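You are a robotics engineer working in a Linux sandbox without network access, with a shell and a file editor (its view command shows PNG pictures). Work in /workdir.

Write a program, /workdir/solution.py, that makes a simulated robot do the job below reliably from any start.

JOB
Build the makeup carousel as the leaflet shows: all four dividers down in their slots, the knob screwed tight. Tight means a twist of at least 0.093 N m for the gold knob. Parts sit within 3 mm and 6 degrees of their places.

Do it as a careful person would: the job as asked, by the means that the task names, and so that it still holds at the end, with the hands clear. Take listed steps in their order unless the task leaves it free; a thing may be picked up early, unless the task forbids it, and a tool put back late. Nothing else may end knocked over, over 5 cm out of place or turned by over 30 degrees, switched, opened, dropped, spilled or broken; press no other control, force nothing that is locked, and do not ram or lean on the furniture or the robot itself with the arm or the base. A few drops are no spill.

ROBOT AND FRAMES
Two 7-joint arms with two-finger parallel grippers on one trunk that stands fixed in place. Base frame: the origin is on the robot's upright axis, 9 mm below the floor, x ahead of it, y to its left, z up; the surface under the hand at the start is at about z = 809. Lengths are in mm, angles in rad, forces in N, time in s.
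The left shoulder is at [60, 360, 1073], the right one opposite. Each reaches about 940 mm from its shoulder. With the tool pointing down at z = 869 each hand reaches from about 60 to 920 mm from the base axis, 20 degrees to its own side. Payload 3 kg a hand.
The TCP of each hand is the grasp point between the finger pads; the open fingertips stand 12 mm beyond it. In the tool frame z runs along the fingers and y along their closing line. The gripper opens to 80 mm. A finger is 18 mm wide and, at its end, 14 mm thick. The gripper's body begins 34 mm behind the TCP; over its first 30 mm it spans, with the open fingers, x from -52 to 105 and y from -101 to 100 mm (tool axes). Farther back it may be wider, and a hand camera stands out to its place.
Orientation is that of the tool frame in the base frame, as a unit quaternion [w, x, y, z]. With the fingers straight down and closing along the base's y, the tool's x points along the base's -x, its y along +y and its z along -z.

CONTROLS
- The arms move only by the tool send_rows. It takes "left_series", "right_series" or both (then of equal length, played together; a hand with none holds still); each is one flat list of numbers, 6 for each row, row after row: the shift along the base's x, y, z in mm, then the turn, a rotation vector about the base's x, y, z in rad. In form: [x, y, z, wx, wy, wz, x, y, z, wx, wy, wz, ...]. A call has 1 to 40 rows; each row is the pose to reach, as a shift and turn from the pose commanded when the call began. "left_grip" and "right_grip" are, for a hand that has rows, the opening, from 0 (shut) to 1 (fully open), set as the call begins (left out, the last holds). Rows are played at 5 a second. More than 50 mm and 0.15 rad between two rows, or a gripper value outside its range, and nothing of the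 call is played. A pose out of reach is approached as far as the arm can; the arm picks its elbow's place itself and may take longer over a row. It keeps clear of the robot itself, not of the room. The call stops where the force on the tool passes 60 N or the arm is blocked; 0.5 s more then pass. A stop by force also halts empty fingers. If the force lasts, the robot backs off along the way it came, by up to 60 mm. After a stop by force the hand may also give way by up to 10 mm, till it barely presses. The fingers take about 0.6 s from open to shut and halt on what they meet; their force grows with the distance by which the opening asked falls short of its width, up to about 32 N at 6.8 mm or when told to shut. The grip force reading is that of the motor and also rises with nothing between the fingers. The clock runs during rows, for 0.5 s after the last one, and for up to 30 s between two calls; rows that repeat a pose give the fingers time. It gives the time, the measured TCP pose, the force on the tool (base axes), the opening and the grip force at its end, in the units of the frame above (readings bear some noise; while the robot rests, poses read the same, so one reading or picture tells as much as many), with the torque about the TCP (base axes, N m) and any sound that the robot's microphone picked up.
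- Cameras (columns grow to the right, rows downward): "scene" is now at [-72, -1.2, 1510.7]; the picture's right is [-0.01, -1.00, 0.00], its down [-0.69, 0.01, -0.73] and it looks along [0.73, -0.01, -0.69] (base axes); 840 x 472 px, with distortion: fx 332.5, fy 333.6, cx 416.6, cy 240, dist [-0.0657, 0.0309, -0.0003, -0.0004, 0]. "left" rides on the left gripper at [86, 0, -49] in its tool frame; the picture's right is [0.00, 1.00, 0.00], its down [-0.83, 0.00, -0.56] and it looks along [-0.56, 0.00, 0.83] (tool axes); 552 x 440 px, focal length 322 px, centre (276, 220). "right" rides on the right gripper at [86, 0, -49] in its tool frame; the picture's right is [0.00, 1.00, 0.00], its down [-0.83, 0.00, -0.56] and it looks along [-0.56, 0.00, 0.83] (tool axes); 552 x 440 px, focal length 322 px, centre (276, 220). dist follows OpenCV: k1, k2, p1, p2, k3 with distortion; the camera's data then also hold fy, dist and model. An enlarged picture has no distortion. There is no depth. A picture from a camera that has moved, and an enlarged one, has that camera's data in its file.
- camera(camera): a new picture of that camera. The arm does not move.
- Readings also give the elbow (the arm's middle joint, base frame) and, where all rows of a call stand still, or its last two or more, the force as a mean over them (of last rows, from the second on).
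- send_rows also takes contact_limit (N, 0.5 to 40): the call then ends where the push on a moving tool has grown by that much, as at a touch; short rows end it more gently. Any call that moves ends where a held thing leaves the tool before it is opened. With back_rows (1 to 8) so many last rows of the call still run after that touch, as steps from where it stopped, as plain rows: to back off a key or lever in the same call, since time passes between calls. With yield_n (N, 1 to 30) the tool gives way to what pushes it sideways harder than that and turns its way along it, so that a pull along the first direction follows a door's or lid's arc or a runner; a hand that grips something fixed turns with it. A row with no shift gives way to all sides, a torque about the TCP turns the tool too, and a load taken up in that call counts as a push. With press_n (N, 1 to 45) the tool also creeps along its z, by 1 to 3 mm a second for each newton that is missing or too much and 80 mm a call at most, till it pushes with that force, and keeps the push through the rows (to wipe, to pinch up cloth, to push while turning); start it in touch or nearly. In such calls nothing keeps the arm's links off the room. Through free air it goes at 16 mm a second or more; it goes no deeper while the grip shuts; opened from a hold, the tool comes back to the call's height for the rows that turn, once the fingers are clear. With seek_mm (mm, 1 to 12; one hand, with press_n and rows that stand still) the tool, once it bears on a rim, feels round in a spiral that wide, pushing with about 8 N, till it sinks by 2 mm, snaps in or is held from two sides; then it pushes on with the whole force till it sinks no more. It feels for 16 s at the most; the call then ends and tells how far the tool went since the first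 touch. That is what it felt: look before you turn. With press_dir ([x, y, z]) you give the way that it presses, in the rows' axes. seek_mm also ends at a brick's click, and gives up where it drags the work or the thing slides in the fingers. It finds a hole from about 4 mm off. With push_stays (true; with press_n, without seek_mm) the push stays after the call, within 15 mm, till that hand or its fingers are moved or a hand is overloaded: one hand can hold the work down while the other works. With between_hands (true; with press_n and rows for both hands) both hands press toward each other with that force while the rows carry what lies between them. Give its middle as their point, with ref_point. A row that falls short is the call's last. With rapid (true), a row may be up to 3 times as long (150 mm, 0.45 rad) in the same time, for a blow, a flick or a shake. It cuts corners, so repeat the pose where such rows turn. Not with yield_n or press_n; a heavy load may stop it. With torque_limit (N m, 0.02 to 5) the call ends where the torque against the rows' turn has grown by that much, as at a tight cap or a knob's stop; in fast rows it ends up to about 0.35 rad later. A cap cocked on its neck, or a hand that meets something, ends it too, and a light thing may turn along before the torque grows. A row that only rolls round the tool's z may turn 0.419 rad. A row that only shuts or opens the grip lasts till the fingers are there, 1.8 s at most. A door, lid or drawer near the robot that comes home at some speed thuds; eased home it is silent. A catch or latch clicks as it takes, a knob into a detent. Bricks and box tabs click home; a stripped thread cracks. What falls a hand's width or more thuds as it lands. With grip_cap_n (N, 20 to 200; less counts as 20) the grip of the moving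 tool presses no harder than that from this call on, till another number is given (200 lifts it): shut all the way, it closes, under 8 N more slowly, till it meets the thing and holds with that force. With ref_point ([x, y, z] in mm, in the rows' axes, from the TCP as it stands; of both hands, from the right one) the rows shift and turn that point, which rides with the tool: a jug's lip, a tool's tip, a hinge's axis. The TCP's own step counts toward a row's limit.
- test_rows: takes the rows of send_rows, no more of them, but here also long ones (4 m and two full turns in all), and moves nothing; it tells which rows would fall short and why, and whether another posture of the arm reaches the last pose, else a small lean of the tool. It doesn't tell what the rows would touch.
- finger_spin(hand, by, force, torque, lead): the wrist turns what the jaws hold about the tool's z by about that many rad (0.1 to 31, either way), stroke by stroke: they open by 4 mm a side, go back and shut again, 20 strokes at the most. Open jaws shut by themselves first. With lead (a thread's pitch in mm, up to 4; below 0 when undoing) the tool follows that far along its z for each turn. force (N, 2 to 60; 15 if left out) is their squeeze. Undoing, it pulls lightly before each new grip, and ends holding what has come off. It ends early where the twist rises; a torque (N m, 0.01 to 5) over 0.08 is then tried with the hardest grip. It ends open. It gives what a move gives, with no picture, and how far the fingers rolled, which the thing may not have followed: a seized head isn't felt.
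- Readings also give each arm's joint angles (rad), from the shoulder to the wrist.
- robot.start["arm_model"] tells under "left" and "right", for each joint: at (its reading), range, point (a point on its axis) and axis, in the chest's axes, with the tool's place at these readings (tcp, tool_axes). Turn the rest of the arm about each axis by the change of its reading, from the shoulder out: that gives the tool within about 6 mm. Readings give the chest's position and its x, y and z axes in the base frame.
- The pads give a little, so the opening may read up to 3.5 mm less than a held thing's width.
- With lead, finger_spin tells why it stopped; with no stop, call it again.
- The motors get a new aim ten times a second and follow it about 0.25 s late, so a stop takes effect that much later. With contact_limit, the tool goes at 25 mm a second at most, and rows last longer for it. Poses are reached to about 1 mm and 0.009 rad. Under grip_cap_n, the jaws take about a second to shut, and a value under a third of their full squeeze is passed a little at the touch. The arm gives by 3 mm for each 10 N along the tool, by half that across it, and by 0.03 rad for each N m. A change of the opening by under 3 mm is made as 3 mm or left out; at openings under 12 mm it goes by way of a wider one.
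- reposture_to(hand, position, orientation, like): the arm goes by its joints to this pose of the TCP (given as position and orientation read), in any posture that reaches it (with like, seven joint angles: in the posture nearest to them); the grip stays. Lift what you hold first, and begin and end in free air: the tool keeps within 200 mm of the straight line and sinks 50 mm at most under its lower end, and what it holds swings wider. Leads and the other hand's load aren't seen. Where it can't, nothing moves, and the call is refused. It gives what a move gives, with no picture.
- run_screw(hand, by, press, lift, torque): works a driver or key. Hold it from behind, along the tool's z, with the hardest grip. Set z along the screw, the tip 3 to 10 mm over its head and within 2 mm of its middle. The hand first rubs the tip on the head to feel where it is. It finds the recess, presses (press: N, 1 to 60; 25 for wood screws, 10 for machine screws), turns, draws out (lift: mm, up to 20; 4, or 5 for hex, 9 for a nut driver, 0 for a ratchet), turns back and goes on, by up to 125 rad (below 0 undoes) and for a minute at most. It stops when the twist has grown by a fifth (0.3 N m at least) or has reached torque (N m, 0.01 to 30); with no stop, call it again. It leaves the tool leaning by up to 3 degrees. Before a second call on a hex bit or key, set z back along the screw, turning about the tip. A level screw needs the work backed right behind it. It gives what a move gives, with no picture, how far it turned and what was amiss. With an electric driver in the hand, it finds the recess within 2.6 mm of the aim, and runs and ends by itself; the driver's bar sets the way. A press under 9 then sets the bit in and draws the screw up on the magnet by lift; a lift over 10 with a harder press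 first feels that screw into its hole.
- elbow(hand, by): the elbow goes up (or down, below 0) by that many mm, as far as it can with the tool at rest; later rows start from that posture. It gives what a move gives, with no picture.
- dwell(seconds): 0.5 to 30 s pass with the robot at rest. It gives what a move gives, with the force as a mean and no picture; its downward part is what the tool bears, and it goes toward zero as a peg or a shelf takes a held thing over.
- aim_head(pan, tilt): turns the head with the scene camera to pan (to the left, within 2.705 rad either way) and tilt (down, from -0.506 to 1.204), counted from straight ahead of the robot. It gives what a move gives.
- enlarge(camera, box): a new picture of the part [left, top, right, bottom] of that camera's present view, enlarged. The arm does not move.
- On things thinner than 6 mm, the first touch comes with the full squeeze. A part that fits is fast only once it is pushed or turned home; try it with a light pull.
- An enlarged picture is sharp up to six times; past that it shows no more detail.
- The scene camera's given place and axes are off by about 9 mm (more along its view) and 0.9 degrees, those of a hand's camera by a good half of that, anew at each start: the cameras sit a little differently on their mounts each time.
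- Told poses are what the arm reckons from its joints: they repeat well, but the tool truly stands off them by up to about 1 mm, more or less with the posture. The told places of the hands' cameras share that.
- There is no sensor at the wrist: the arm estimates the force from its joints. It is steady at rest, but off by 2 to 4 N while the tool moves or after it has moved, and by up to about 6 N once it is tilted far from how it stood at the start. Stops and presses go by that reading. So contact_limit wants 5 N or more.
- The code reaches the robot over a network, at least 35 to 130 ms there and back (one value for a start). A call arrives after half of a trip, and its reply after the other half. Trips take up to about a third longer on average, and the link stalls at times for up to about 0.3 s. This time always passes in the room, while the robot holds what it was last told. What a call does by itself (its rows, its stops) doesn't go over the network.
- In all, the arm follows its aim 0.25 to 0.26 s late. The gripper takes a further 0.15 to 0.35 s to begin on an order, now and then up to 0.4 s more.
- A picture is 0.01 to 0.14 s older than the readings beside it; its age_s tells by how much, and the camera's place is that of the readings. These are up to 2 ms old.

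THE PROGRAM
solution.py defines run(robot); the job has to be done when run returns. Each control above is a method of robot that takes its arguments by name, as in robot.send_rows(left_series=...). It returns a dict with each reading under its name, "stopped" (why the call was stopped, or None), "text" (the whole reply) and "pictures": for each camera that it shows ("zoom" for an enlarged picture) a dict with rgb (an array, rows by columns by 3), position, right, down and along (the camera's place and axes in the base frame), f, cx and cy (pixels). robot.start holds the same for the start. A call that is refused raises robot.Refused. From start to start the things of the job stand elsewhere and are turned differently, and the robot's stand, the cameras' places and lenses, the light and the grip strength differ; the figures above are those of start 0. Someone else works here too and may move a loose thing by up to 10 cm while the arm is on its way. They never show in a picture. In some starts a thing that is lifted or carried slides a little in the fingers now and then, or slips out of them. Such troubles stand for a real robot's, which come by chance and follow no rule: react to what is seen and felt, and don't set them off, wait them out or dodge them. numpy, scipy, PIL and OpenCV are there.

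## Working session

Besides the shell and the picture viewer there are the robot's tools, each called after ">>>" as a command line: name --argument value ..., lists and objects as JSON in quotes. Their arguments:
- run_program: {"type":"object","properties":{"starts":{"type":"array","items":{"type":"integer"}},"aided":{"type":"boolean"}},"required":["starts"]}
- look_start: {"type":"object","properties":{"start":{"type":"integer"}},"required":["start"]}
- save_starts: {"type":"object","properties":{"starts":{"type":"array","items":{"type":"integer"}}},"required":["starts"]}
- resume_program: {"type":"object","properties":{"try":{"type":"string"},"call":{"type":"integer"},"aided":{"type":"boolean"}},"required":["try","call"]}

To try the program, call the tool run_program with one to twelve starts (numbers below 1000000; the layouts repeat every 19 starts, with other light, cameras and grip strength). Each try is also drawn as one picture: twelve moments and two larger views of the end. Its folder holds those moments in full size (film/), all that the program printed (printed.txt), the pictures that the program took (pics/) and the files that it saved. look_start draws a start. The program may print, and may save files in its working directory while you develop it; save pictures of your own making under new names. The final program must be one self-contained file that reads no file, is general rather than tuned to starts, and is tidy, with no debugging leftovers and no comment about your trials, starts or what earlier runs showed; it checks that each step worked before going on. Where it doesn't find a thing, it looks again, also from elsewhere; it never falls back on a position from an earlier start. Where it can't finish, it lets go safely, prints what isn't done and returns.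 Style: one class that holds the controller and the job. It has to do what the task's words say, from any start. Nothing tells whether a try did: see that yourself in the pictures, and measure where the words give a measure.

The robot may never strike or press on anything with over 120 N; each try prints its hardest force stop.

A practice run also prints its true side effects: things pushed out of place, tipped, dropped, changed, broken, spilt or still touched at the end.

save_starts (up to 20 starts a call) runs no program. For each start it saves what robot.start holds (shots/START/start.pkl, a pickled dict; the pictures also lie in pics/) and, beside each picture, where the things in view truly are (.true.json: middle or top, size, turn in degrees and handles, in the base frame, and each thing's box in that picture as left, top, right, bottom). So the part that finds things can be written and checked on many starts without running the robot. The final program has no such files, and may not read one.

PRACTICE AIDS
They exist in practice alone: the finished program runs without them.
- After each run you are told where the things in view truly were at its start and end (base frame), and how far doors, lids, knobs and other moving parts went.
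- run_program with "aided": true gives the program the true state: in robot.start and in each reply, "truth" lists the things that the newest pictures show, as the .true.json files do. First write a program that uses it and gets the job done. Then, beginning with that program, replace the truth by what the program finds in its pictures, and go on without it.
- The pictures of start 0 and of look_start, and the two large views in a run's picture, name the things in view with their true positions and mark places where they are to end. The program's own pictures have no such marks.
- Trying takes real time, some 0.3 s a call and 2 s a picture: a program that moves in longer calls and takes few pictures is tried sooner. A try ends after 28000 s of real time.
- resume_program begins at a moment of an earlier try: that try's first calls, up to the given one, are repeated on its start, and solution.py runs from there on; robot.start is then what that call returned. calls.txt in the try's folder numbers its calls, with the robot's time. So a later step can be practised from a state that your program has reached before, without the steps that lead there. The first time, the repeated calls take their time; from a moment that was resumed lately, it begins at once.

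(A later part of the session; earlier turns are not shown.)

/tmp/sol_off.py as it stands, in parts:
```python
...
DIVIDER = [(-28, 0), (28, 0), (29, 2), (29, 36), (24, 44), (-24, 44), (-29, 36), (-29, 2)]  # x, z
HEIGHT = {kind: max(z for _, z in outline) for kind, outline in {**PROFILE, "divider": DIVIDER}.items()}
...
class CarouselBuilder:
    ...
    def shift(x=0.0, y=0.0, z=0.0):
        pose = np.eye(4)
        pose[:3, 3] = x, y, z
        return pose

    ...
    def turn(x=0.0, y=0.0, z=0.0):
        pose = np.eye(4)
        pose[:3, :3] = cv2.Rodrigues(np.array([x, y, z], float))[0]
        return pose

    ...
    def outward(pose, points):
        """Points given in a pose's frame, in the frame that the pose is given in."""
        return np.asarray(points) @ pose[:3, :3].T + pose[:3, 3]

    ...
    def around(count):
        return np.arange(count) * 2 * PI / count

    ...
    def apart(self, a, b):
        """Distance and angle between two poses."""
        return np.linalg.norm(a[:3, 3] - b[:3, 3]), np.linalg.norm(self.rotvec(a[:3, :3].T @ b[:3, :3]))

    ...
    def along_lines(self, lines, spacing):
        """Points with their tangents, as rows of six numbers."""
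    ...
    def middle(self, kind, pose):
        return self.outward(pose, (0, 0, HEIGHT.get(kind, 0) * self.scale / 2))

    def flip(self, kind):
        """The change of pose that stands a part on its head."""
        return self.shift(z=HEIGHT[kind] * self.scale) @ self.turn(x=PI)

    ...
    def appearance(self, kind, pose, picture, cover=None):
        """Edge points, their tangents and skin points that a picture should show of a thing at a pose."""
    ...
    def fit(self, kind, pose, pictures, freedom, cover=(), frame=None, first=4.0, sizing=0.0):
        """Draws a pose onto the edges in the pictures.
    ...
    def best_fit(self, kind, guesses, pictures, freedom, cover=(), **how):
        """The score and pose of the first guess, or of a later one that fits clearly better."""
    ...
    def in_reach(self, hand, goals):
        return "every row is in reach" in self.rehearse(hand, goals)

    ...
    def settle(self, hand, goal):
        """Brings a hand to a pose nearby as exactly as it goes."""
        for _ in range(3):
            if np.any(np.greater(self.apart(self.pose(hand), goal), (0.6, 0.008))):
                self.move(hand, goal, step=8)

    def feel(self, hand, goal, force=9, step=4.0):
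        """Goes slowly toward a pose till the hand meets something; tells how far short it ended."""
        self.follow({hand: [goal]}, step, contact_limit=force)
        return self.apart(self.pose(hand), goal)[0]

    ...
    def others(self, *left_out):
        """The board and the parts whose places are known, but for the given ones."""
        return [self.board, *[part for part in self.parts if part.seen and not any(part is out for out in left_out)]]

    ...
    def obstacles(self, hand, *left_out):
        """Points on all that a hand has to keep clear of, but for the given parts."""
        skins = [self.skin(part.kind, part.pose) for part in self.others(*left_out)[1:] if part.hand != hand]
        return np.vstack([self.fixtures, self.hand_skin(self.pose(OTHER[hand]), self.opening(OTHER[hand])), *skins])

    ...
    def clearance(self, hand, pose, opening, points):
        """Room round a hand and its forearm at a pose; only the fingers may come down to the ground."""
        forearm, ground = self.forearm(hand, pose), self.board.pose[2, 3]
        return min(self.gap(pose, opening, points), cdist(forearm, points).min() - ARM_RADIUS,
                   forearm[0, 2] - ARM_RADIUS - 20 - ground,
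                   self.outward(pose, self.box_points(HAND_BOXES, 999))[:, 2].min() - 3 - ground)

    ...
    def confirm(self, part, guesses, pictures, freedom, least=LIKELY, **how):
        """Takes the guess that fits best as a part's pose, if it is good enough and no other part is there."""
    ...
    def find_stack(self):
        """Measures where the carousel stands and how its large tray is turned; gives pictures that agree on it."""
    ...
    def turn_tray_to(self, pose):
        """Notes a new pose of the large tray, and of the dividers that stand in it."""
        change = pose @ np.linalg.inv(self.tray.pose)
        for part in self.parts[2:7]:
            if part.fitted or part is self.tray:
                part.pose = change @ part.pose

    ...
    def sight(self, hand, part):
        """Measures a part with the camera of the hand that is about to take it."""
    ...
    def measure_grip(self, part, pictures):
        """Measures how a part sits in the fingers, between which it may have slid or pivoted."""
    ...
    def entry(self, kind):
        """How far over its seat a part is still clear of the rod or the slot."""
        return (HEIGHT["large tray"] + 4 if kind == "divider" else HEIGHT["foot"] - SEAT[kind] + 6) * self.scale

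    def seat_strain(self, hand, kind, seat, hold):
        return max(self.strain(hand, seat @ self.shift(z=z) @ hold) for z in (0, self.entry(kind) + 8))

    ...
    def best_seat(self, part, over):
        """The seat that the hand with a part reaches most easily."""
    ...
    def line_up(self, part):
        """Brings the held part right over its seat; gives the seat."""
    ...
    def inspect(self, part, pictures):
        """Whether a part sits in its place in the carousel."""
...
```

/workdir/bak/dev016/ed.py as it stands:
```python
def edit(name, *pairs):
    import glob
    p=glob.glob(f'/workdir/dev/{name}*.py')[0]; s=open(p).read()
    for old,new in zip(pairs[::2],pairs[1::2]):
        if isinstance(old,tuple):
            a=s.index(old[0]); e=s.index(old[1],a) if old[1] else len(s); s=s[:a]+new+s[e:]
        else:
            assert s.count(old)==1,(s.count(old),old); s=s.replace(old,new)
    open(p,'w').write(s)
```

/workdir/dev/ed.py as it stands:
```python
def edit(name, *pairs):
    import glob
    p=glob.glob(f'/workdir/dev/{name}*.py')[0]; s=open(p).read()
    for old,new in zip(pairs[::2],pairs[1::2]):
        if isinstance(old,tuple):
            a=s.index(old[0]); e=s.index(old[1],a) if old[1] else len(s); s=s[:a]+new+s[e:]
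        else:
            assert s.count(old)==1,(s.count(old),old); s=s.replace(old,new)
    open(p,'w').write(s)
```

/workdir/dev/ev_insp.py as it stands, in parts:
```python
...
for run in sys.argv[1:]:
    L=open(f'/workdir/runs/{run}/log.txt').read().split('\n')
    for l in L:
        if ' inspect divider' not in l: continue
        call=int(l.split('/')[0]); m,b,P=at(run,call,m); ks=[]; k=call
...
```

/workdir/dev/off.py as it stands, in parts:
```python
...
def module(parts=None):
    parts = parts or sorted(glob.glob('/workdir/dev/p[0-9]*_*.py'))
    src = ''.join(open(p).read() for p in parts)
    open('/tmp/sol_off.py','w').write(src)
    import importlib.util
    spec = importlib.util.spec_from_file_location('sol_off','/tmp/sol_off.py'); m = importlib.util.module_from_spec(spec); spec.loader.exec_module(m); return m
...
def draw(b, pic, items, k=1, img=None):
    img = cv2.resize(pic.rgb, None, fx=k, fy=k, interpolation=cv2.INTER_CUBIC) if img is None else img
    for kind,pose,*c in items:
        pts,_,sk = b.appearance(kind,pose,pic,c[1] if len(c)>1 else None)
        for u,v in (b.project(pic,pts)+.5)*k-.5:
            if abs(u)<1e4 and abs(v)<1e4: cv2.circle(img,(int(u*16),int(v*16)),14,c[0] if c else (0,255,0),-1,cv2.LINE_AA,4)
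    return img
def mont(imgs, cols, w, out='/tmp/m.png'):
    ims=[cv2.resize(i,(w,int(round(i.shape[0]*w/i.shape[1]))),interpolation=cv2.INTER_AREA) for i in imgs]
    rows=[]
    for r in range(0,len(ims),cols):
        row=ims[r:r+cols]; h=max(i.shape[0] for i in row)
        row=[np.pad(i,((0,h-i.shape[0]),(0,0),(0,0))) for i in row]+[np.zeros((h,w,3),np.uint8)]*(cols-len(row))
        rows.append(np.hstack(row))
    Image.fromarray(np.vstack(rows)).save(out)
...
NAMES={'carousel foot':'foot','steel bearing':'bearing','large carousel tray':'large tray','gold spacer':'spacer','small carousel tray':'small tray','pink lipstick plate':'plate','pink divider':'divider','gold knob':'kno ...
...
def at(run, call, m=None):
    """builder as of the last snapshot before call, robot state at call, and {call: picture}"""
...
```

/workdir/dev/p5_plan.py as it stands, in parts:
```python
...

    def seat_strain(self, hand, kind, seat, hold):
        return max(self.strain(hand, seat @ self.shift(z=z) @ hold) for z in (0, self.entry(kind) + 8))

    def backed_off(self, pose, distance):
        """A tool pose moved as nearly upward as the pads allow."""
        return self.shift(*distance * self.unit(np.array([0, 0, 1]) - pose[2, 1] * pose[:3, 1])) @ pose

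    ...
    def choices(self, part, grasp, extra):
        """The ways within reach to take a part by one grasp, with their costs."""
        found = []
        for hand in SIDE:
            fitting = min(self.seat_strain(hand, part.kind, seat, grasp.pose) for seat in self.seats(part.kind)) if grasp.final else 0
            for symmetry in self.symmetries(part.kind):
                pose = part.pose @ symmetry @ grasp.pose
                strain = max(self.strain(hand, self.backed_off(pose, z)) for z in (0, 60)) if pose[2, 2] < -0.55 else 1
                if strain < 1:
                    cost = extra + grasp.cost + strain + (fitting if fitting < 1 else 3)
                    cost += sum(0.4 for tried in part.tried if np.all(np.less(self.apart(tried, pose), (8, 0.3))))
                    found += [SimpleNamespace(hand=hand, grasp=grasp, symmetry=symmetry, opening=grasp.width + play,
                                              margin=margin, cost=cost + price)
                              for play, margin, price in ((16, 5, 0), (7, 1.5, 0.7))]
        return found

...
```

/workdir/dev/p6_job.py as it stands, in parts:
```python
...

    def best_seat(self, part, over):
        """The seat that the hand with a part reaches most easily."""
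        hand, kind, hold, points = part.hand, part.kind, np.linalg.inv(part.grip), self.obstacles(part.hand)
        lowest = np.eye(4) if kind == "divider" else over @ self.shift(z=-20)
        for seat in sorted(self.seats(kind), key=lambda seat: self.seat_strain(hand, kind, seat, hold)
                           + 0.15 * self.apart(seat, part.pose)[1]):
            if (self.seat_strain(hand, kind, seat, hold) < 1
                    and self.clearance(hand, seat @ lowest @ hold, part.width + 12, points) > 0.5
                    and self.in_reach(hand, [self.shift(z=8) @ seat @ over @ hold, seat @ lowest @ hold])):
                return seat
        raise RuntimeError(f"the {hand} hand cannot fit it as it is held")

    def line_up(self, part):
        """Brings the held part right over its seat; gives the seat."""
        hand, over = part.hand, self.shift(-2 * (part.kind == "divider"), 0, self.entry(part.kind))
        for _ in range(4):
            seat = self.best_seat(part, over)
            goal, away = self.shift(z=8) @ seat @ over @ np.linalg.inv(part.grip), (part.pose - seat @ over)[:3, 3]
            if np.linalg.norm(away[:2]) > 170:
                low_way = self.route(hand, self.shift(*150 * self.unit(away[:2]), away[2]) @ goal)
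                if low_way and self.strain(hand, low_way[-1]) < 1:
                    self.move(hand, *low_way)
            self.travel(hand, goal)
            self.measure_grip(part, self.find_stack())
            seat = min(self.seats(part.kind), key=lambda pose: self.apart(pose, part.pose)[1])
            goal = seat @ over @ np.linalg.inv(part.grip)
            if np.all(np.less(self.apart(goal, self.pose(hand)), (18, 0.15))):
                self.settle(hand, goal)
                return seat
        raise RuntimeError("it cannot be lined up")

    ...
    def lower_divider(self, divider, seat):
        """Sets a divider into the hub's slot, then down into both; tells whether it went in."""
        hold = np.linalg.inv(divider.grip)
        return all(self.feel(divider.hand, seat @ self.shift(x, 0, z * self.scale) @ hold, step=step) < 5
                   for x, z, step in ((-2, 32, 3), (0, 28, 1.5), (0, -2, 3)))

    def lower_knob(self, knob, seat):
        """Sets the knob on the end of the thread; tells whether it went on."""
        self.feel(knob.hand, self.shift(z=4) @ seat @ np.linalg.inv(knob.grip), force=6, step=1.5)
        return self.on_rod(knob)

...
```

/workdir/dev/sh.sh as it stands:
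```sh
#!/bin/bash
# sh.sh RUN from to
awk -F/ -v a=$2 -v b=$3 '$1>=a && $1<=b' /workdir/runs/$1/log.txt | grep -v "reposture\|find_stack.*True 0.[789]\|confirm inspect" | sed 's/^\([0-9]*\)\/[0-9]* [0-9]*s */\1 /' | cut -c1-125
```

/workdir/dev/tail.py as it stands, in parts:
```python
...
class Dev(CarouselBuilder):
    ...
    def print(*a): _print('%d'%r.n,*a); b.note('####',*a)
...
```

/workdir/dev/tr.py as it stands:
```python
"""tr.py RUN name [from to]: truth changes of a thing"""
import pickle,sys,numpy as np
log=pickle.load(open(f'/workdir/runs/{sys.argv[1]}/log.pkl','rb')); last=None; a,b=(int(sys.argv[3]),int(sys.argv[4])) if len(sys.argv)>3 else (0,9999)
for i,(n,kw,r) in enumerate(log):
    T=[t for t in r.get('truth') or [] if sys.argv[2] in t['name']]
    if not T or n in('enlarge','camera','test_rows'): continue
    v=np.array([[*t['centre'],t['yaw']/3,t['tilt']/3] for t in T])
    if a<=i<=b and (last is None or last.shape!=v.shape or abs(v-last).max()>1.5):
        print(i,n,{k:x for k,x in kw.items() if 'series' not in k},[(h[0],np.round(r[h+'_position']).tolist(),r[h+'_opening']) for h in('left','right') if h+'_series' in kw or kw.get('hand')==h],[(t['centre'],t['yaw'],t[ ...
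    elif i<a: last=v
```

View /tmp/m.png

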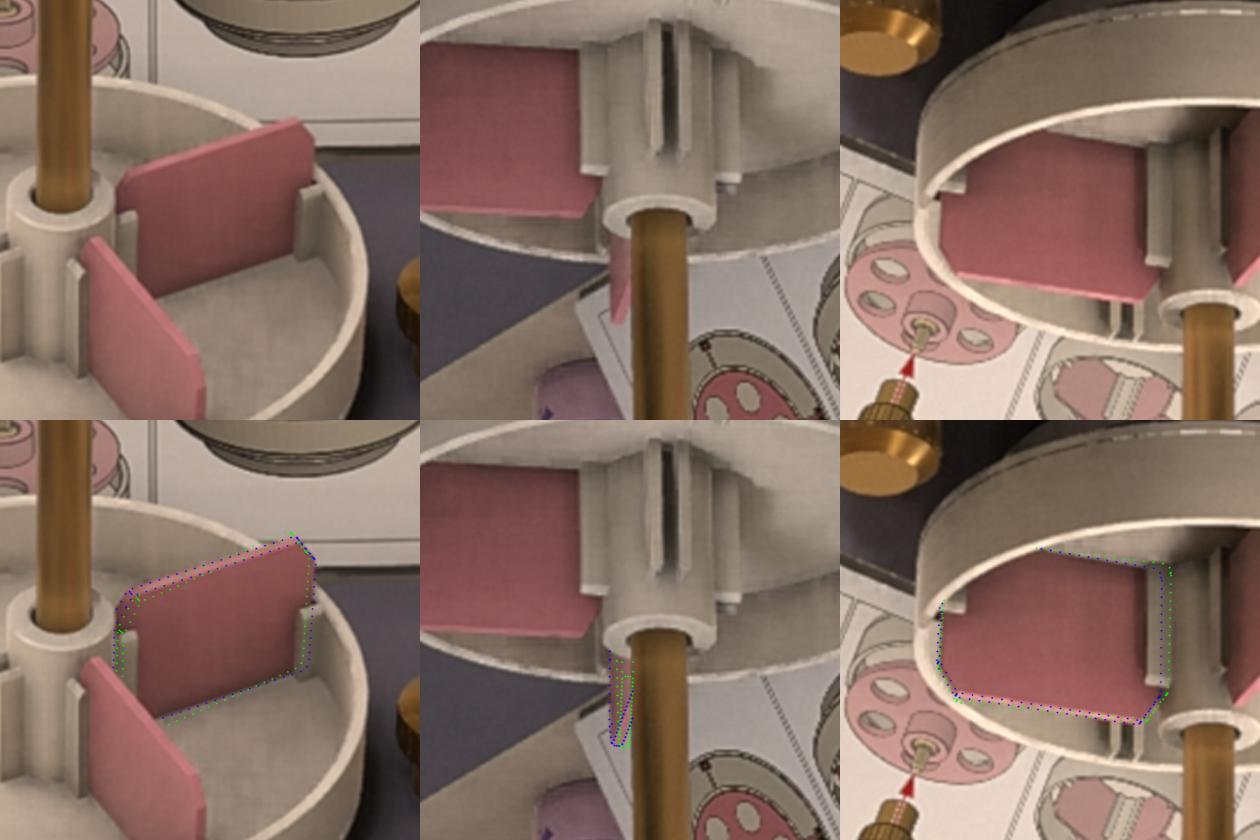

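```bash
cd /workdir/dev && python3 - <<'E'
from ed import edit
edit('p1', ('            shape.section = self.make_shape("large tray").section','        elif kind == "board"'), '''            shape.section, shape.boxes = self.make_shape("large tray").section, self.rib_boxes()
''',
'''np.ones((5, 5), np.uint8)) > 0
''','''np.ones((5, 5), np.uint8)) > 0
            shape.boxes = self.rib_boxes() if kind == "large tray" else []
''',
'    def make_shape(self, kind):','''    def rib_boxes(self):
        return [np.sort(self.outward(self.turn(z=angle), [(near, y - 1.2, 0), (far, y + 1.2, top)]), 0).T.ravel()
                for angle in self.around(4) for y in (-3.45, 3.45) for near, far, top in ((66.8, 74, 26), (12, 18.4, 37))]

    def make_shape(self, kind):''')
edit('p6','guesses + seats, pictures','seats + guesses, pictures')
E
sed -i "s/if ' inspect divider' not in l: continue/if 's inspect divider' not in l: continue/" ev_insp.py; python3 ev_insp.py 019_start6 019_start9 019_start8 019_start11 019_start12 018_start16 017_start7 | cut -c1-110
```

```text
019_start6 162 True [-0.2  0.7 -0. ] [ 1.1 -0.5 -0.4] true 0.0 tray err -0.0 0.81 2.2
019_start6 197 True [0.1 0.4 0.2] [ 1.3 -0.   0.1] true 0.0 tray err -0.1 0.79 1.7
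019_start6 234 True [ 1.  -0.4 -0.4] [-0.7  0.9  0.4] true 0.0 tray err -0.7 0.82 1.5
019_start6 279 False [-0.1 -3.2 -0.5] [-0.1  0.1  7.3] true 7.0 tray err -0.2 0.79 0.9
019_start9 129 True [ 0.4  0.9 -0.4] [1.1 0.  0.1] true 1.0 tray err 0.5 0.81 2.1
019_start9 178 False [-0.2 -4.4 -0.5] [-0.9  0.1  8.3] true 8.0 tray err -0.4 0.79 1.7
019_start9 215 False [-0.3 -3.3  0.1] [0.5 0.1 6.8] true 8.0 tray err 0.8 0.78 1.5
019_start9 249 False [ 0.  -3.8  0.3] [0.6 0.6 7.4] true 8.0 tray err -0.2 0.8 0.9
019_start8 125 False [-251.7 -185.5  -26.3] [   0.     0.  -160.2] true None tray err -0.1 -0.0 1.8
019_start8 177 False [ 1.  -0.5 44.3] [179.6   0.2  -0. ] true 0.0 tray err 0.1 0.78 2.1
019_start8 215 True [ 0.2 -0.2 -0.3] [-1.1 -0.1 -0.2] true 0.0 tray err 0.1 0.78 1.8
019_start8 263 True [ 1.   0.6 -0.2] [-0.3  1.2 -0.3] true 0.0 tray err 0.7 0.79 1.4
019_start8 299 True [ 1.8  1.  -0.4] [0.6 0.2 0. ] true 0.0 tray err 0.0 0.81 0.8
019_start11 160 True [-0.3 -0.3 -0. ] [-0.1 -0.4 -0.4] true 1.0 tray err 0.6 0.71 1.9
019_start11 196 True [ 0.3 -0.2 -0. ] [-0.6  0.1 -0.2] true 1.0 tray err 0.5 0.73 1.7
019_start11 259 False [-292.6   55.6  -25.5] [   0.     0.  -176.3] true 0.0 tray err 1.6 0.03 1.2
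019_start11 293 False [-120.6    4.8  -24. ] [ 55.9 -85.3 -85.6] true 0.0 tray err 1.7 0.06 1.2
019_start11 306 False [-98.2  13.1 -22.2] [ 82.7 -41.4 -42. ] true 0.0 tray err 0.6 0.02 1.1
019_start11 366 True [ 0.2 -0.6  0.9] [ 0.2  0.3 -0. ] true 0.0 tray err 0.6 0.82 1.4
019_start11 401 True [-0.2 -0.1  1.2] [ 0.8 -0.1 -0.3] true 0.0 tray err 0.7 0.78 0.8
019_start12 125 False [-289.6  -14.4  -26.2] [ -0.   -0.  169.9] true None tray err 0.3 0.03 1.7
019_start12 145 False [-165.   -13.1  -23.5] [ 79.4 -48.9 -49.4] true None tray err 0.3 0.13 1.7
019_start12 165 False [-151.1  -30.3  -23.6] [  26.7 -112.6 -112.3] true None tray err 0.3 0.81 1.8
019_start12 245 False [-146.7  -50.5  -23.5] [  32.1 -108.1 -108.8] true None tray err 0.0 0.07 1.8
019_start12 291 False [-160.2  -36.8  -23.5] [ 81.4 -44.1 -44.5] true None tray err 0.0 0.2 1.7
019_start12 326 True [ 0.5 -0.4 -0.1] [-0.1  0.2  0.2] true 0.0 tray err -0.0 0.78 2.0
019_start12 362 True [ 1.8  0.6 -0.3] [ 0.7 -0.3  0.3] true 1.0 tray err 0.2 0.78 1.7
019_start12 399 True [ 0.9  0.3 -0.6] [ 0.2  0.5 -0.1] true 0.0 tray err 0.2 0.79 1.4
019_start12 433 True [ 0.2 -0.1 -0.3] [-0.4 -0.1 -0.3] true 0.0 tray err 0.0 0.78 0.9
018_start16 118 True [ 0.2 -0.2 -0.3] [-0.2 -0.2  0.3] true 1.0 tray err 0.5 0.79 2.0
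018_start16 149 True [ 0.   0.1 -0.6] [-0.4 -0.4 -0.4] true 0.0 tray err 0.8 0.78 1.7
018_start16 181 True [ 0.7 -0.2 -0.4] [-0.2  0.2  0.1] true 1.0 tray err 0.8 0.74 1.5
018_start16 210 True [ 0.7 -0.2 -0.4] [-0.8  0.4  0. ] true 0.0 tray err 0.7 0.73 0.8
017_start7 136 False [-272.2  154.4  -26.5] [ -0.    0.  139.9] true None tray err -0.1 -0.0 1.8
017_start7 150 False [-104.1   48.7  -24.1] [88.4 18.  17.8] true None tray err -0.1 0.02 1.7
017_start7 164 False [-54.6 -72.2 -24.1] [56.2 86.1 86.1] true None tray err -0.1 0.05 1.7
017_start7 312 True [ 0.6 -0.   0. ] [0.2 0.6 0.6] true 1.0 tray err 0.1 0.79 2.0
017_start7 345 True [ 0.7 -0.1 -0.6] [-1.1  0.2 -0.6] true 0.0 tray err 0.6 0.77 1.7
017_start7 376 True [ 0.2 -0.3 -0.4] [-0.4 -0.3  0.2] true 1.0 tray err -0.0 0.78 1.4
017_start7 407 True [ 0.2 -0.2 -0.2] [ 0.3 -0.2  0.4] true 0.0 tray err -0.7 0.79 0.9
```

```bash
cd /workdir/dev && python3 t.py 019_start8 177
```

```text
{'name': 'large carousel tray', 'centre': [729.0, 41.0, 853.0], 'size': [153.0, 153.0, 49.0], 'yaw': -147.0, 'tilt': 0, 'foot_top_z': [829.0, 878.0]} [{'name': 'pink divider', 'centre': [693.0, 18.0, 855.0], 'size': [59.0, 3.0, 45.0], 'yaw': 33.0, 'tilt': 0, 'foot_top_z': [833.0, 878.0]}]
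[ 1.  -0.5 44.3] 0.78 [np.float64(0.72), np.float64(0.8), np.float64(0.72)]
[0. 0. 0.] 0.75 [np.float64(0.74), np.float64(0.75), np.float64(0.68)]
[ 0.5 -0.3 -0.2] 0.75 [np.float64(0.74), np.float64(0.79), np.float64(0.71)]
```

View /tmp/m.png

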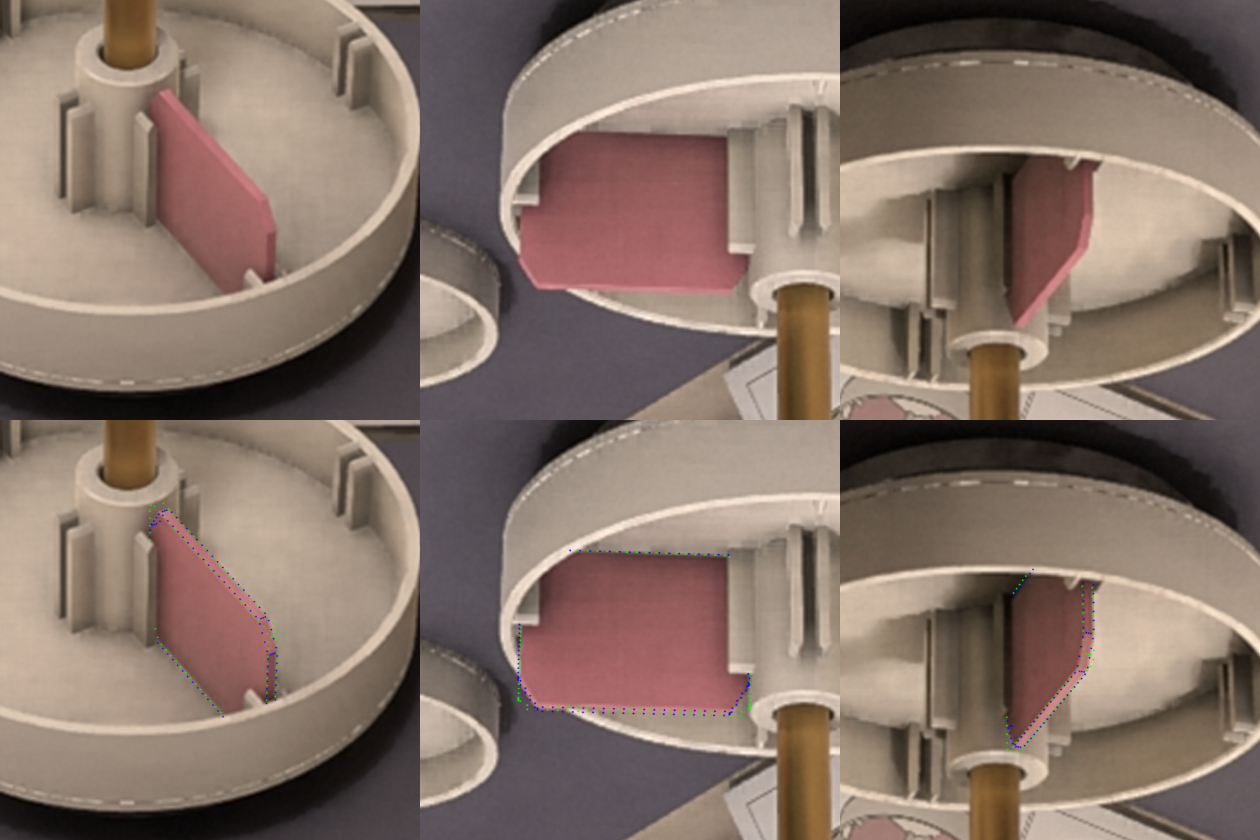

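```bash
cd /workdir/dev && python3 - <<'E'
from ed import edit
edit('p1', '''"divider": "pink", "board": "slate"}''','''"divider": "pink", "corners": "pink", "board": "slate"}''',
'''        elif kind == "ribs":''','''        elif kind == "corners":
            lines = np.array([[(x, y, z) for x, z in line] for y in (-1.3, 1.3)
                              for line in (((28.5, 37), (24.5, 43)), ((29, 1), (29, 5)), ((25.5, 0), (28, 0)))])
            spots = np.array([(x, y, z) for y in (-1.3, 1.3) for x, z in ((27.5, 2.5), (26.5, 1.5), (24.5, 39))])
            shape.edges = self.along_lines([lines, lines * (-1, 1, 1)], 1)
            shape.skin, shape.boxes = np.vstack([spots, spots * (-1, 1, 1)]), self.make_shape("divider").boxes
        elif kind == "ribs":''')
edit('p4', '''            score, pose = self.best_fit(part.kind, [pose, pose @ self.flip(part.kind)], pictures, freedom, cover, **how)
''','''            flipped = pose @ self.flip(part.kind)
            if self.score("corners", flipped, pictures, cover) > self.score("corners", pose, pictures, cover) + 0.08:
                score, pose = self.best_fit(part.kind, [flipped], pictures, freedom, cover, **how)
''')
E
cat > ev_flip.py <<'E'
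import sys,re,time; from off import *
m=module()
def both(b,pose,pics,c): return '%d/%d'%tuple(100*b.score('corners',q,pics,c) for q in (pose,pose@b.flip('divider')))
for run in sys.argv[1:]:
    L=open(f'/workdir/runs/{run}/log.txt').read().split('\n'); out={'inspect':[],'sight':[],'stock':[]}
    for l in L:
        w=[k for k in ('s inspect divider True','sight divider True','choose divider') if k in l]
        if not w: continue
        call=int(l.split('/')[0]); m,b,P=at(run,call,m); part=next(p for p in b.parts if not p.fitted)
        if 'inspect' in w[0]:
            pics=[P[k] for k in range(call-2,call+1) if k in P]; b.look_all=lambda *a:pics
            T=[t for t in b.truth if 'large' in t['name']][0]
            D=[t for t in b.truth if 'divider' in t['name'] and np.linalg.norm(np.subtract(t['centre'],T['centre']))<60]
            poses=[b.shift(*b.tray.pose[:3,3])@b.turn(z=np.radians(T['yaw'])+q*np.pi/2) for q in range(4)]
            b.turn_tray_to(min(poses,key=lambda pose:sum(min(np.linalg.norm(b.middle('divider',pose@np.linalg.inv(b.tray.pose)@p.pose)-t['centre']) for t in D) for p in b.parts[3:7] if p.fitted)))
            part.seen=False; b.find_stack(); r=b.inspect(part,pics); out['inspect'].append(both(b,part.pose,pics,b.others(part))+'' +('F' if part.pose[2,2]<0 else ''))
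        elif 'sight' in w[0]:
            pics=[P[call]]; b.look=lambda *a:pics[0]; z=part.pose[:3,2].copy()
            try: b.sight(pics[0].camera,part)
            except RuntimeError: continue
            out['sight'].append(both(b,part.pose,pics,b.others(part))+('f' if abs(part.pose[2,2])<.5 else '')+('F' if part.pose[:3,2]@z<0 else ''))
        else:
            pics=[P[k] for k in sorted(P)[-3:]]
            out['stock']+=[both(b,p.pose,pics,b.others(p))+('f' if abs(p.pose[2,2])<.5 else '') for p in b.parts[3:7] if not p.fitted and p.seen][:2]
    print(run,*[k+': '+' '.join(v) for k,v in out.items()],sep='\n  ',flush=True)
E
python3 ev_flip.py 019_start8 019_start11 019_start12 017_start7
```

```text
019_start8
  inspect: 70/43 73/19 59/26 73/24
  sight: 91/68 89/47 88/68 87/70 89/67
  stock: 63/18 70/21 81/31 62/39 70/20 66/20 62/21 68/16 59/15
019_start11
  inspect: 71/35 63/40 72/31 73/46
  sight: 92/69 93/58 91/55 90/21f 79/27f 68/67
  stock: 29/28 28/26 24/27 32/20 27/17 35/13 79/35f 35/13 68/39f 34/12 92/37f 53/24 47/11
019_start12
  inspect: 65/38 79/25 51/34 69/40
  sight: 78/43 69/5f 70/8f 81/26f 92/13f 83/37 93/73 92/73 91/68
  stock: 66/20 70/31 87/31f 80/15 29/24f 80/19 50/24f 78/20 86/30f 78/21 47/25 81/26 80/24 76/14 73/20 86/7 79/16
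017_start7
  inspect: 76/53 68/15 77/55 68/47
  sight: 88/76 72/9f 86/77 89/77 90/75
  stock: 37/19 56/19 90/28f 46/25 41/46f 47/23 45/24 58/19 47/22 73/6 65/16
```

```bash
cd /workdir/dev && python3 - <<'E'
from ed import edit
edit('p5', ('    def seat_strain','    def backed_off'), '''    def way_in(self, kind):
        """Poses, in its seat's frame, that a part has to pass; a divider dips its outer end in first."""
        over = self.shift(z=self.entry(kind))
        if kind != "divider":
            return [over, over @ self.shift(z=-20)]
        corner = self.shift(DIVIDER[0][0] * self.scale)
        return [over] + [self.shift(x, 0, z * self.scale) @ corner @ self.turn(y=-dip) @ np.linalg.inv(corner)
                         for x, z, dip in ((1.5, 30, 0.3), (1.5, 19, 0.3), (0, 11, 0), (0, -2, 0))]

    def handy_seats(self, hand, part, hold, width):
        """Yields the strains and the seats for which a hand has the reach and the room, the easiest first."""
        points, way, seats = self.obstacles(hand, part), self.way_in(part.kind), self.seats(part.kind)
        extremes = [self.shift(z=8) @ way[0], *way[1:-1], np.eye(4)]
        strains = [max(self.strain(hand, seat @ step @ hold) for step in extremes) for seat in seats]
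        for strain, seat in sorted(zip(strains, seats), key=lambda option: option[0]):
            if strain < 1 and all(self.clearance(hand, seat @ step @ hold, width + 12, points) > 0.5 for step in way):
                yield strain, seat

''',
'''            fitting = min(self.seat_strain(hand, part.kind, seat, grasp.pose) for seat in self.seats(part.kind)) if grasp.final else 0
''','''            fitting = next(self.handy_seats(hand, part, grasp.pose, grasp.width), [3])[0] if grasp.final else 0
''','strain + (fitting if fitting < 1 else 3)','strain + fitting')
edit('p6', ('    def best_seat','        raise RuntimeError(f"the {hand} hand cannot fit'), '''    def best_seat(self, part):
        """The seat that the hand with a part reaches most easily."""
        hand, hold, way = part.hand, np.linalg.inv(part.grip), self.way_in(part.kind)
        options = self.handy_seats(hand, part, hold, part.width)
        for _, seat in sorted(options, key=lambda option: option[0] + 0.15 * self.apart(option[1], part.pose)[1]):
            if self.in_reach(hand, [seat @ step @ hold for step in [self.shift(z=8) @ way[0], *way[1:]]]):
                return seat
''',
'self.shift(-2 * (part.kind == "divider"), 0, self.entry(part.kind))','self.way_in(part.kind)[0]',
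'self.best_seat(part, over)','self.best_seat(part)',
('        """Sets a divider into the hub','    def lower_knob'),'''        """Sets a divider into the wall's slot, then down into the hub's too; tells whether it went in."""
        goals = [seat @ step @ np.linalg.inv(divider.grip) for step in self.way_in("divider")]
        self.settle(divider.hand, goals[1])
        return all(self.feel(divider.hand, goal, step=3) < 5 for goal in goals[2:])

''')
E
sh sh.sh 019_start12 100 125 | cut -c1-200; grep -n "spacer" ../runs/019_start10/log.txt | head -40 | cut -c1-170
```

```text
100 choose divider right final True cost 0.13 open 18.6 [647.35, 108.23, 841.31, 0.3, -0.04, 1.45] cpu 1.92
103 confirm sight divider True 0.87 1 err [0.3, 18.2, -10.9] tilt 2/0
105 feel short 0.22 [-0.2, 2.0, -0.1] 
109 confirm find_stack large tray True 0.67 2 err [1.3, 1.8, -1.2] tilt 0/0
115 confirm measure_grip divider True 0.77 3 err [-0.0, 0.7, 0.1] tilt 0/0
115 grip [4.08, 0.05, 6.28] d [12.93, 0.02, -15.33] [-0.02, 0.76, 0.4] 2.9
115 #### divider: the right hand cannot fit it as it is held
117 feel short 3.46 [0.8, -0.6, -0.4] STOP
125 inspect divider False [-159.93, -10.98, -24.95]
126:348/152 619s choose spacer right final True cost 0.01 open 39.44 [471.99, -415.07, 848.69, -0.61, 0.36, 1.04] cpu 1.3
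127:351/153 635s   confirm sight spacer True 0.89 1 err [0.1, 1.0, -1.7] tilt 0/0
131:363/158 653s   confirm measure_grip spacer True 0.72 3 err [-3.5, 12.7, 4.2] tilt 17/0
134:368/161 660s   confirm measure_grip spacer True 0.76 3 err [-0.1, -0.2, -0.2] tilt 15/17
137:373/164 668s   confirm measure_grip spacer True 0.77 3 err [-5.5, 12.2, 3.4] tilt 14/2
140:378/167 675s   confirm measure_grip spacer True 0.79 3 err [-0.6, -0.4, 0.1] tilt 16/16
142:378/167 675s #### spacer: it cannot be lined up
145:388/170 698s   confirm inspect spacer False 0.16 3 
146:388/170 698s inspect spacer False [-63.96, 119.73, -71.08]
147:392/173 698s choose spacer right final True cost 0.02 open 39.44 [532.33, 38.05, 848.11, -0.36, -0.62, 2.62] cpu 1.3
148:395/174 711s   confirm sight spacer True 0.79 1 err [-0.6, 0.5, -1.3] tilt 0/0
152:405/180 719s #### spacer: the carousel is not to be seen
155:415/183 736s   confirm inspect spacer False 0.17 3 
156:415/183 736s inspect spacer False [-84.18, 99.93, -70.76]
157:419/186 736s choose spacer right final True cost 0.01 open 39.44 [512.27, 19.0, 848.42, -0.51, -0.51, 2.36] cpu 1.52
158:422/187 750s   confirm sight spacer True 0.78 1 err [-0.7, 0.5, -1.5] tilt 0/0
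162:432/193 757s #### spacer: the carousel is not to be seen
165:442/196 774s   confirm inspect spacer False 0.19 3 
166:442/196 774s inspect spacer False [-64.42, 120.22, -70.67]
167:446/199 774s choose spacer right final True cost 0.04 open 39.44 [532.86, 39.55, 848.52, -0.63, -0.36, 2.1] cpu 1.33
168:449/200 787s   confirm sight spacer True 0.74 1 err [-0.1, 0.0, -1.4] tilt 0/0
172:459/206 795s #### spacer: the carousel is not to be seen
175:469/209 812s   confirm inspect spacer False 0.17 3 
176:469/209 812s inspect spacer False [-84.17, 100.16, -70.58]
177:473/212 812s choose spacer right final True cost 0.04 open 39.44 [511.83, 18.2, 848.61, -0.19, -0.69, 2.89] cpu 1.55
178:476/213 826s   confirm sight spacer True 0.75 1 err [-0.2, 0.3, -1.3] tilt 0/0
182:487/218 840s   confirm measure_grip spacer True 0.79 3 err [-0.0, 0.3, 0.8] tilt 0/0
186:498/221 864s   confirm inspect spacer True 0.88 3 err [0.1, -0.8, -0.8] tilt 0/0
187:498/221 864s inspect spacer True [0.08, 0.42, -0.45]
```

```bash
cd /workdir/dev && cat > t2.py <<'E'
from off import *
m=module()
def held(b,kind,hand):
    part=next(p for p in b.parts if not p.fitted); t=[t for t in b.truth if NAMES.get(t['name'])==kind][0]
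    part.pose=b.shift(*t['centre'])@b.shift(z=-m.HEIGHT[kind]*b.scale/2); b.hold(hand,part); return part
m,b,P=at('019_start10',363,m); part=held(b,'spacer','right'); pics=[P[k] for k in (361,362,363)]; b.look_all=lambda *a:pics; b.find_stack(); q=part.pose.copy()
pads=b.pose('right'); f=b.fit('spacer',q,pics,(2,.3,2,.01,.04,.01),b.others(part),pads,first=2.5); b.measure_grip(part,pics); c=b.others(part)
for z in (q,f,part.pose): print((z-q)[:3,3].round(1),round(b.score('spacer',z,pics,c),2),[round(b.score('spacer',z,[p],c),2) for p in pics],[len(b.appearance('spacer',z,p,c)[0]) for p in pics])
ims=[draw(b,p,[('spacer',part.pose,(0,255,0),c),('spacer',f,(0,0,255),c)],1) for p in pics]
m,b,P=at('019_start10',405,m); part=held(b,'spacer','right'); ks=[k for k in sorted(P) if k>397]; print(ks,[P[k].camera for k in ks]); c=b.others(b.tray)
for k in ks[:3]: print(b.score('large tray',b.tray.pose,[P[k]],c)); ims.append(draw(b,P[k],[('large tray',b.tray.pose,(0,255,0),c)],1))
mont(ims,3,560)
E
python3 t2.py; sh sh.sh 019_start10 395 406 | cut -c1-160
```

```text
[0. 0. 0.] 0.68 [np.float64(0.12), np.float64(0.8), np.float64(0.74)] [2, 26, 81]
[ 0.3 -0.7  0. ] 0.71 [np.float64(0.08), np.float64(0.8), np.float64(0.74)] [1, 26, 80]
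[ 0.3 -0.7  0. ] 0.71 [np.float64(0.08), np.float64(0.8), np.float64(0.74)] [1, 26, 80]
[400, 401, 402, 403, 404, 405] ['scene', 'left', 'scene', 'left', 'scene', 'left']
0.0
0.45513585897592396
0.0
395 confirm sight spacer True 0.79 1 err [-0.6, 0.5, -1.3] tilt 0/0
397 feel short 0.17 [-0.8, -0.4, 0.8] 
401 confirm find_stack large tray False 0.46 2 
405 confirm find_stack large tray False 0.28 2 
405 #### spacer: the carousel is not to be seen
```

View /tmp/m.png

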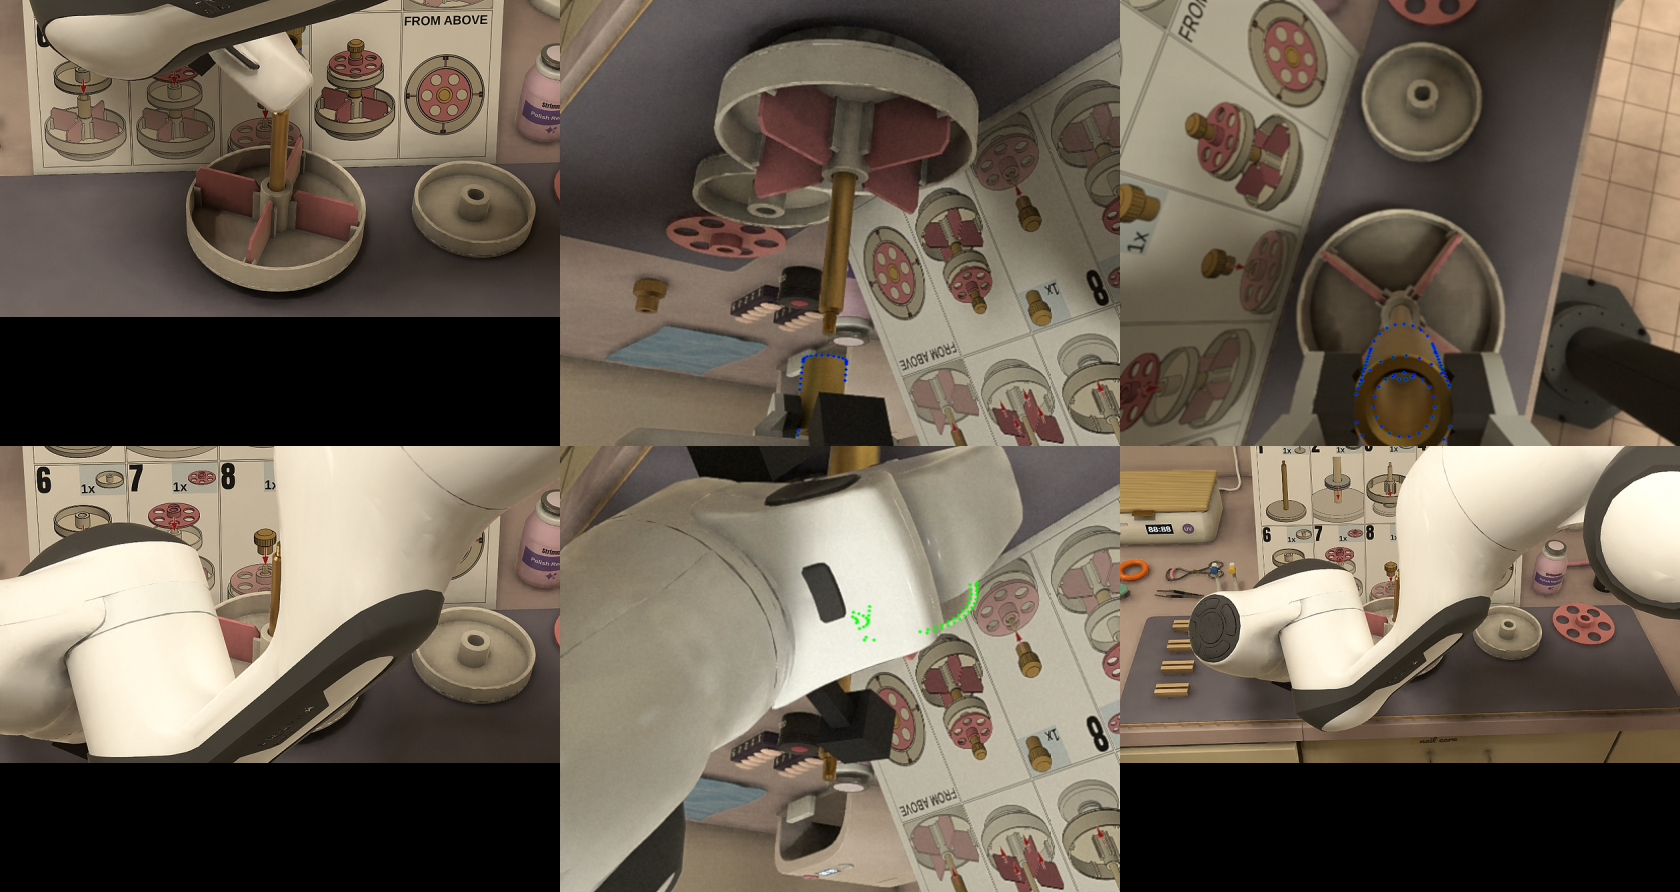

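```bash
cd /workdir/dev && python3 - <<'E'
from ed import edit
edit('p2', ('    def best_fit','    def fit_ribs'), '''    def best_fit(self, kind, guesses, pictures, freedom, cover=(), trust=0.0, **how):
        """The score and pose of the guess that fits best; the first has a lead, larger by trust over distant ones."""
        poses = [self.fit(kind, guess, pictures, freedom, cover, **how) for guess in guesses]
        fits = [(self.score(kind, pose, pictures, cover), pose) for pose in poses]

        def merit(fit):
            distance, angle = self.apart(fit[1], guesses[0])
            return fit[0] + 0.03 * (fit is fits[0]) - trust * min((distance + 30 * angle) / 18, 1)

        return max(fits, key=merit, default=(0.0, None))

''')
edit('p4','(4, 4, 4, 0.05, 0.05, 0.05), least=0.55, first=2.5)','(4, 4, 4, 0.05, 0.05, 0.05), least=0.55, trust=0.15, first=2.5)',
'''        if not self.confirm(part, guesses, pictures, (2, 0.3, 2, 0.01, 0.04, 0.01), least=0.5, frame=pads, first=2.5):''',
'''        freedom = (2, 0.3, 2, 0.01, 0.04, 0.01)
        if not self.confirm(part, guesses, pictures, freedom, least=0.5, trust=0.15, frame=pads, first=2.5):''')
edit('p6','''        self.find_stack()
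        for _ in range(3):
            seat = self.line_up(part)''','''        with contextlib.suppress(RuntimeError):  # the arm may be in the way of the cameras
            self.find_stack()
        for _ in range(3):
            seat = self.line_up(part)''')
edit('p1','import itertools\n','import contextlib\nimport itertools\n')
E
sh sh.sh 019_start11 486 520 | cut -c1-170; python3 tr.py 019_start11 plate 495 520 | cut -c1-150;  python3 tr.py 019_start11 foot 495 520 | cut -c1-150; python3 tr.py 019_start11 small 440 520 | tail -5| cut -c1-150
```

```text
486 confirm sight plate True 0.97 1 err [-0.6, -0.2, 0.4] tilt 0/0
488 feel short 1.41 [-2.0, 0.8, 1.1] STOP
498 confirm measure_grip plate True 0.75 3 err [-0.6, -0.4, 0.7] tilt 0/0
498 grip [1.11, -0.02, 9.02] d [0.29, 0.04, -1.69] [-0.12, 0.21, 0.0] 23.8
500 feel short 14.96 [-5.5, 0.9, 1.4] STOP
506 confirm measure_grip plate True 0.74 3 err [0.4, -0.4, 0.9] tilt 0/0
506 grip [1.19, 0.03, 8.97] d [0.07, 0.04, -0.05] [-0.08, 0.02, 0.0] 23.8
508 feel short 14.71 [-4.1, 0.2, -1.3] STOP
514 confirm measure_grip plate True 0.73 3 err [-0.1, 0.5, 0.6] tilt 0/1
514 grip [1.43, 0.17, 8.72] d [0.24, 0.14, -0.26] [-0.04, -0.03, 0.01] 23.8
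517 feel short 15.73 [-3.6, 1.0, 1.9] STOP
518 #### plate: it does not go in
520 feel short 5.28 [-1.8, 1.1, -0.1] STOP
495 send_rows {} [('r', [625.0, -119.0, 999.0], 23.8)] [([625.0, -119.0, 989.0], -92.0, 0)]
499 send_rows {} [('r', [626.0, -119.0, 989.0], 23.8)] [([626.0, -120.0, 979.0], -92.0, 1)]
500 send_rows {'contact_limit': 11} [('r', [625.0, -118.0, 969.0], 23.8)] [([625.0, -119.0, 960.0], -92.0, 0)]
501 send_rows {} [('r', [627.0, -120.0, 996.0], 23.8)] [([626.0, -121.0, 987.0], -92.0, 1)]
503 send_rows {} [('r', [626.0, -119.0, 997.0], 23.8)] [([625.0, -119.0, 987.0], -92.0, 0)]
507 send_rows {} [('r', [626.0, -119.0, 989.0], 23.8)] [([625.0, -119.0, 980.0], -92.0, 1)]
508 send_rows {'contact_limit': 11} [('r', [626.0, -119.0, 969.0], 23.8)] [([625.0, -120.0, 960.0], -92.0, 0)]
509 send_rows {} [('r', [627.0, -119.0, 997.0], 23.8)] [([626.0, -120.0, 988.0], -92.0, 1)]
515 send_rows {} [('r', [626.0, -119.0, 988.0], 23.8)] [([625.0, -120.0, 979.0], -92.0, 0)]
517 send_rows {'contact_limit': 11} [('r', [626.0, -119.0, 969.0], 23.8)] [([625.0, -119.0, 960.0], -92.0, 0)]
518 send_rows {} [('r', [628.0, -120.0, 996.0], 23.8)] [([627.0, -121.0, 986.0], -92.0, 1)]
519 send_rows {} [('r', [640.0, 42.0, 840.0], 23.8)] [([641.0, 42.0, 831.0], 0.0, 1)]
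520 send_rows {'contact_limit': 7} [('r', [641.0, 43.0, 822.0], 23.8)] [([642.0, 42.0, 813.0], 0.0, 0)]
460 send_rows {} [('r', [685.0, -256.0, 865.0], 24.0)] [([685.0, -257.0, 854.0], -92.0, 0)]
461 send_rows {} [('r', [625.0, -119.0, 1005.0], 24.0)] [([624.0, -119.0, 994.0], -92.0, 0)]
465 send_rows {} [('r', [626.0, -119.0, 995.0], 24.0)] [([625.0, -119.0, 985.0], -92.0, 0)]
468 send_rows {'contact_limit': 11} [('r', [624.0, -119.0, 937.0], 24.0)] [([624.0, -119.0, 927.0], -92.0, 0)]
469 send_rows {'right_grip': 0.45} [('r', [624.0, -119.0, 937.0], 36.0)] [([624.0, -119.0, 925.0], -92.0, 0)]
```

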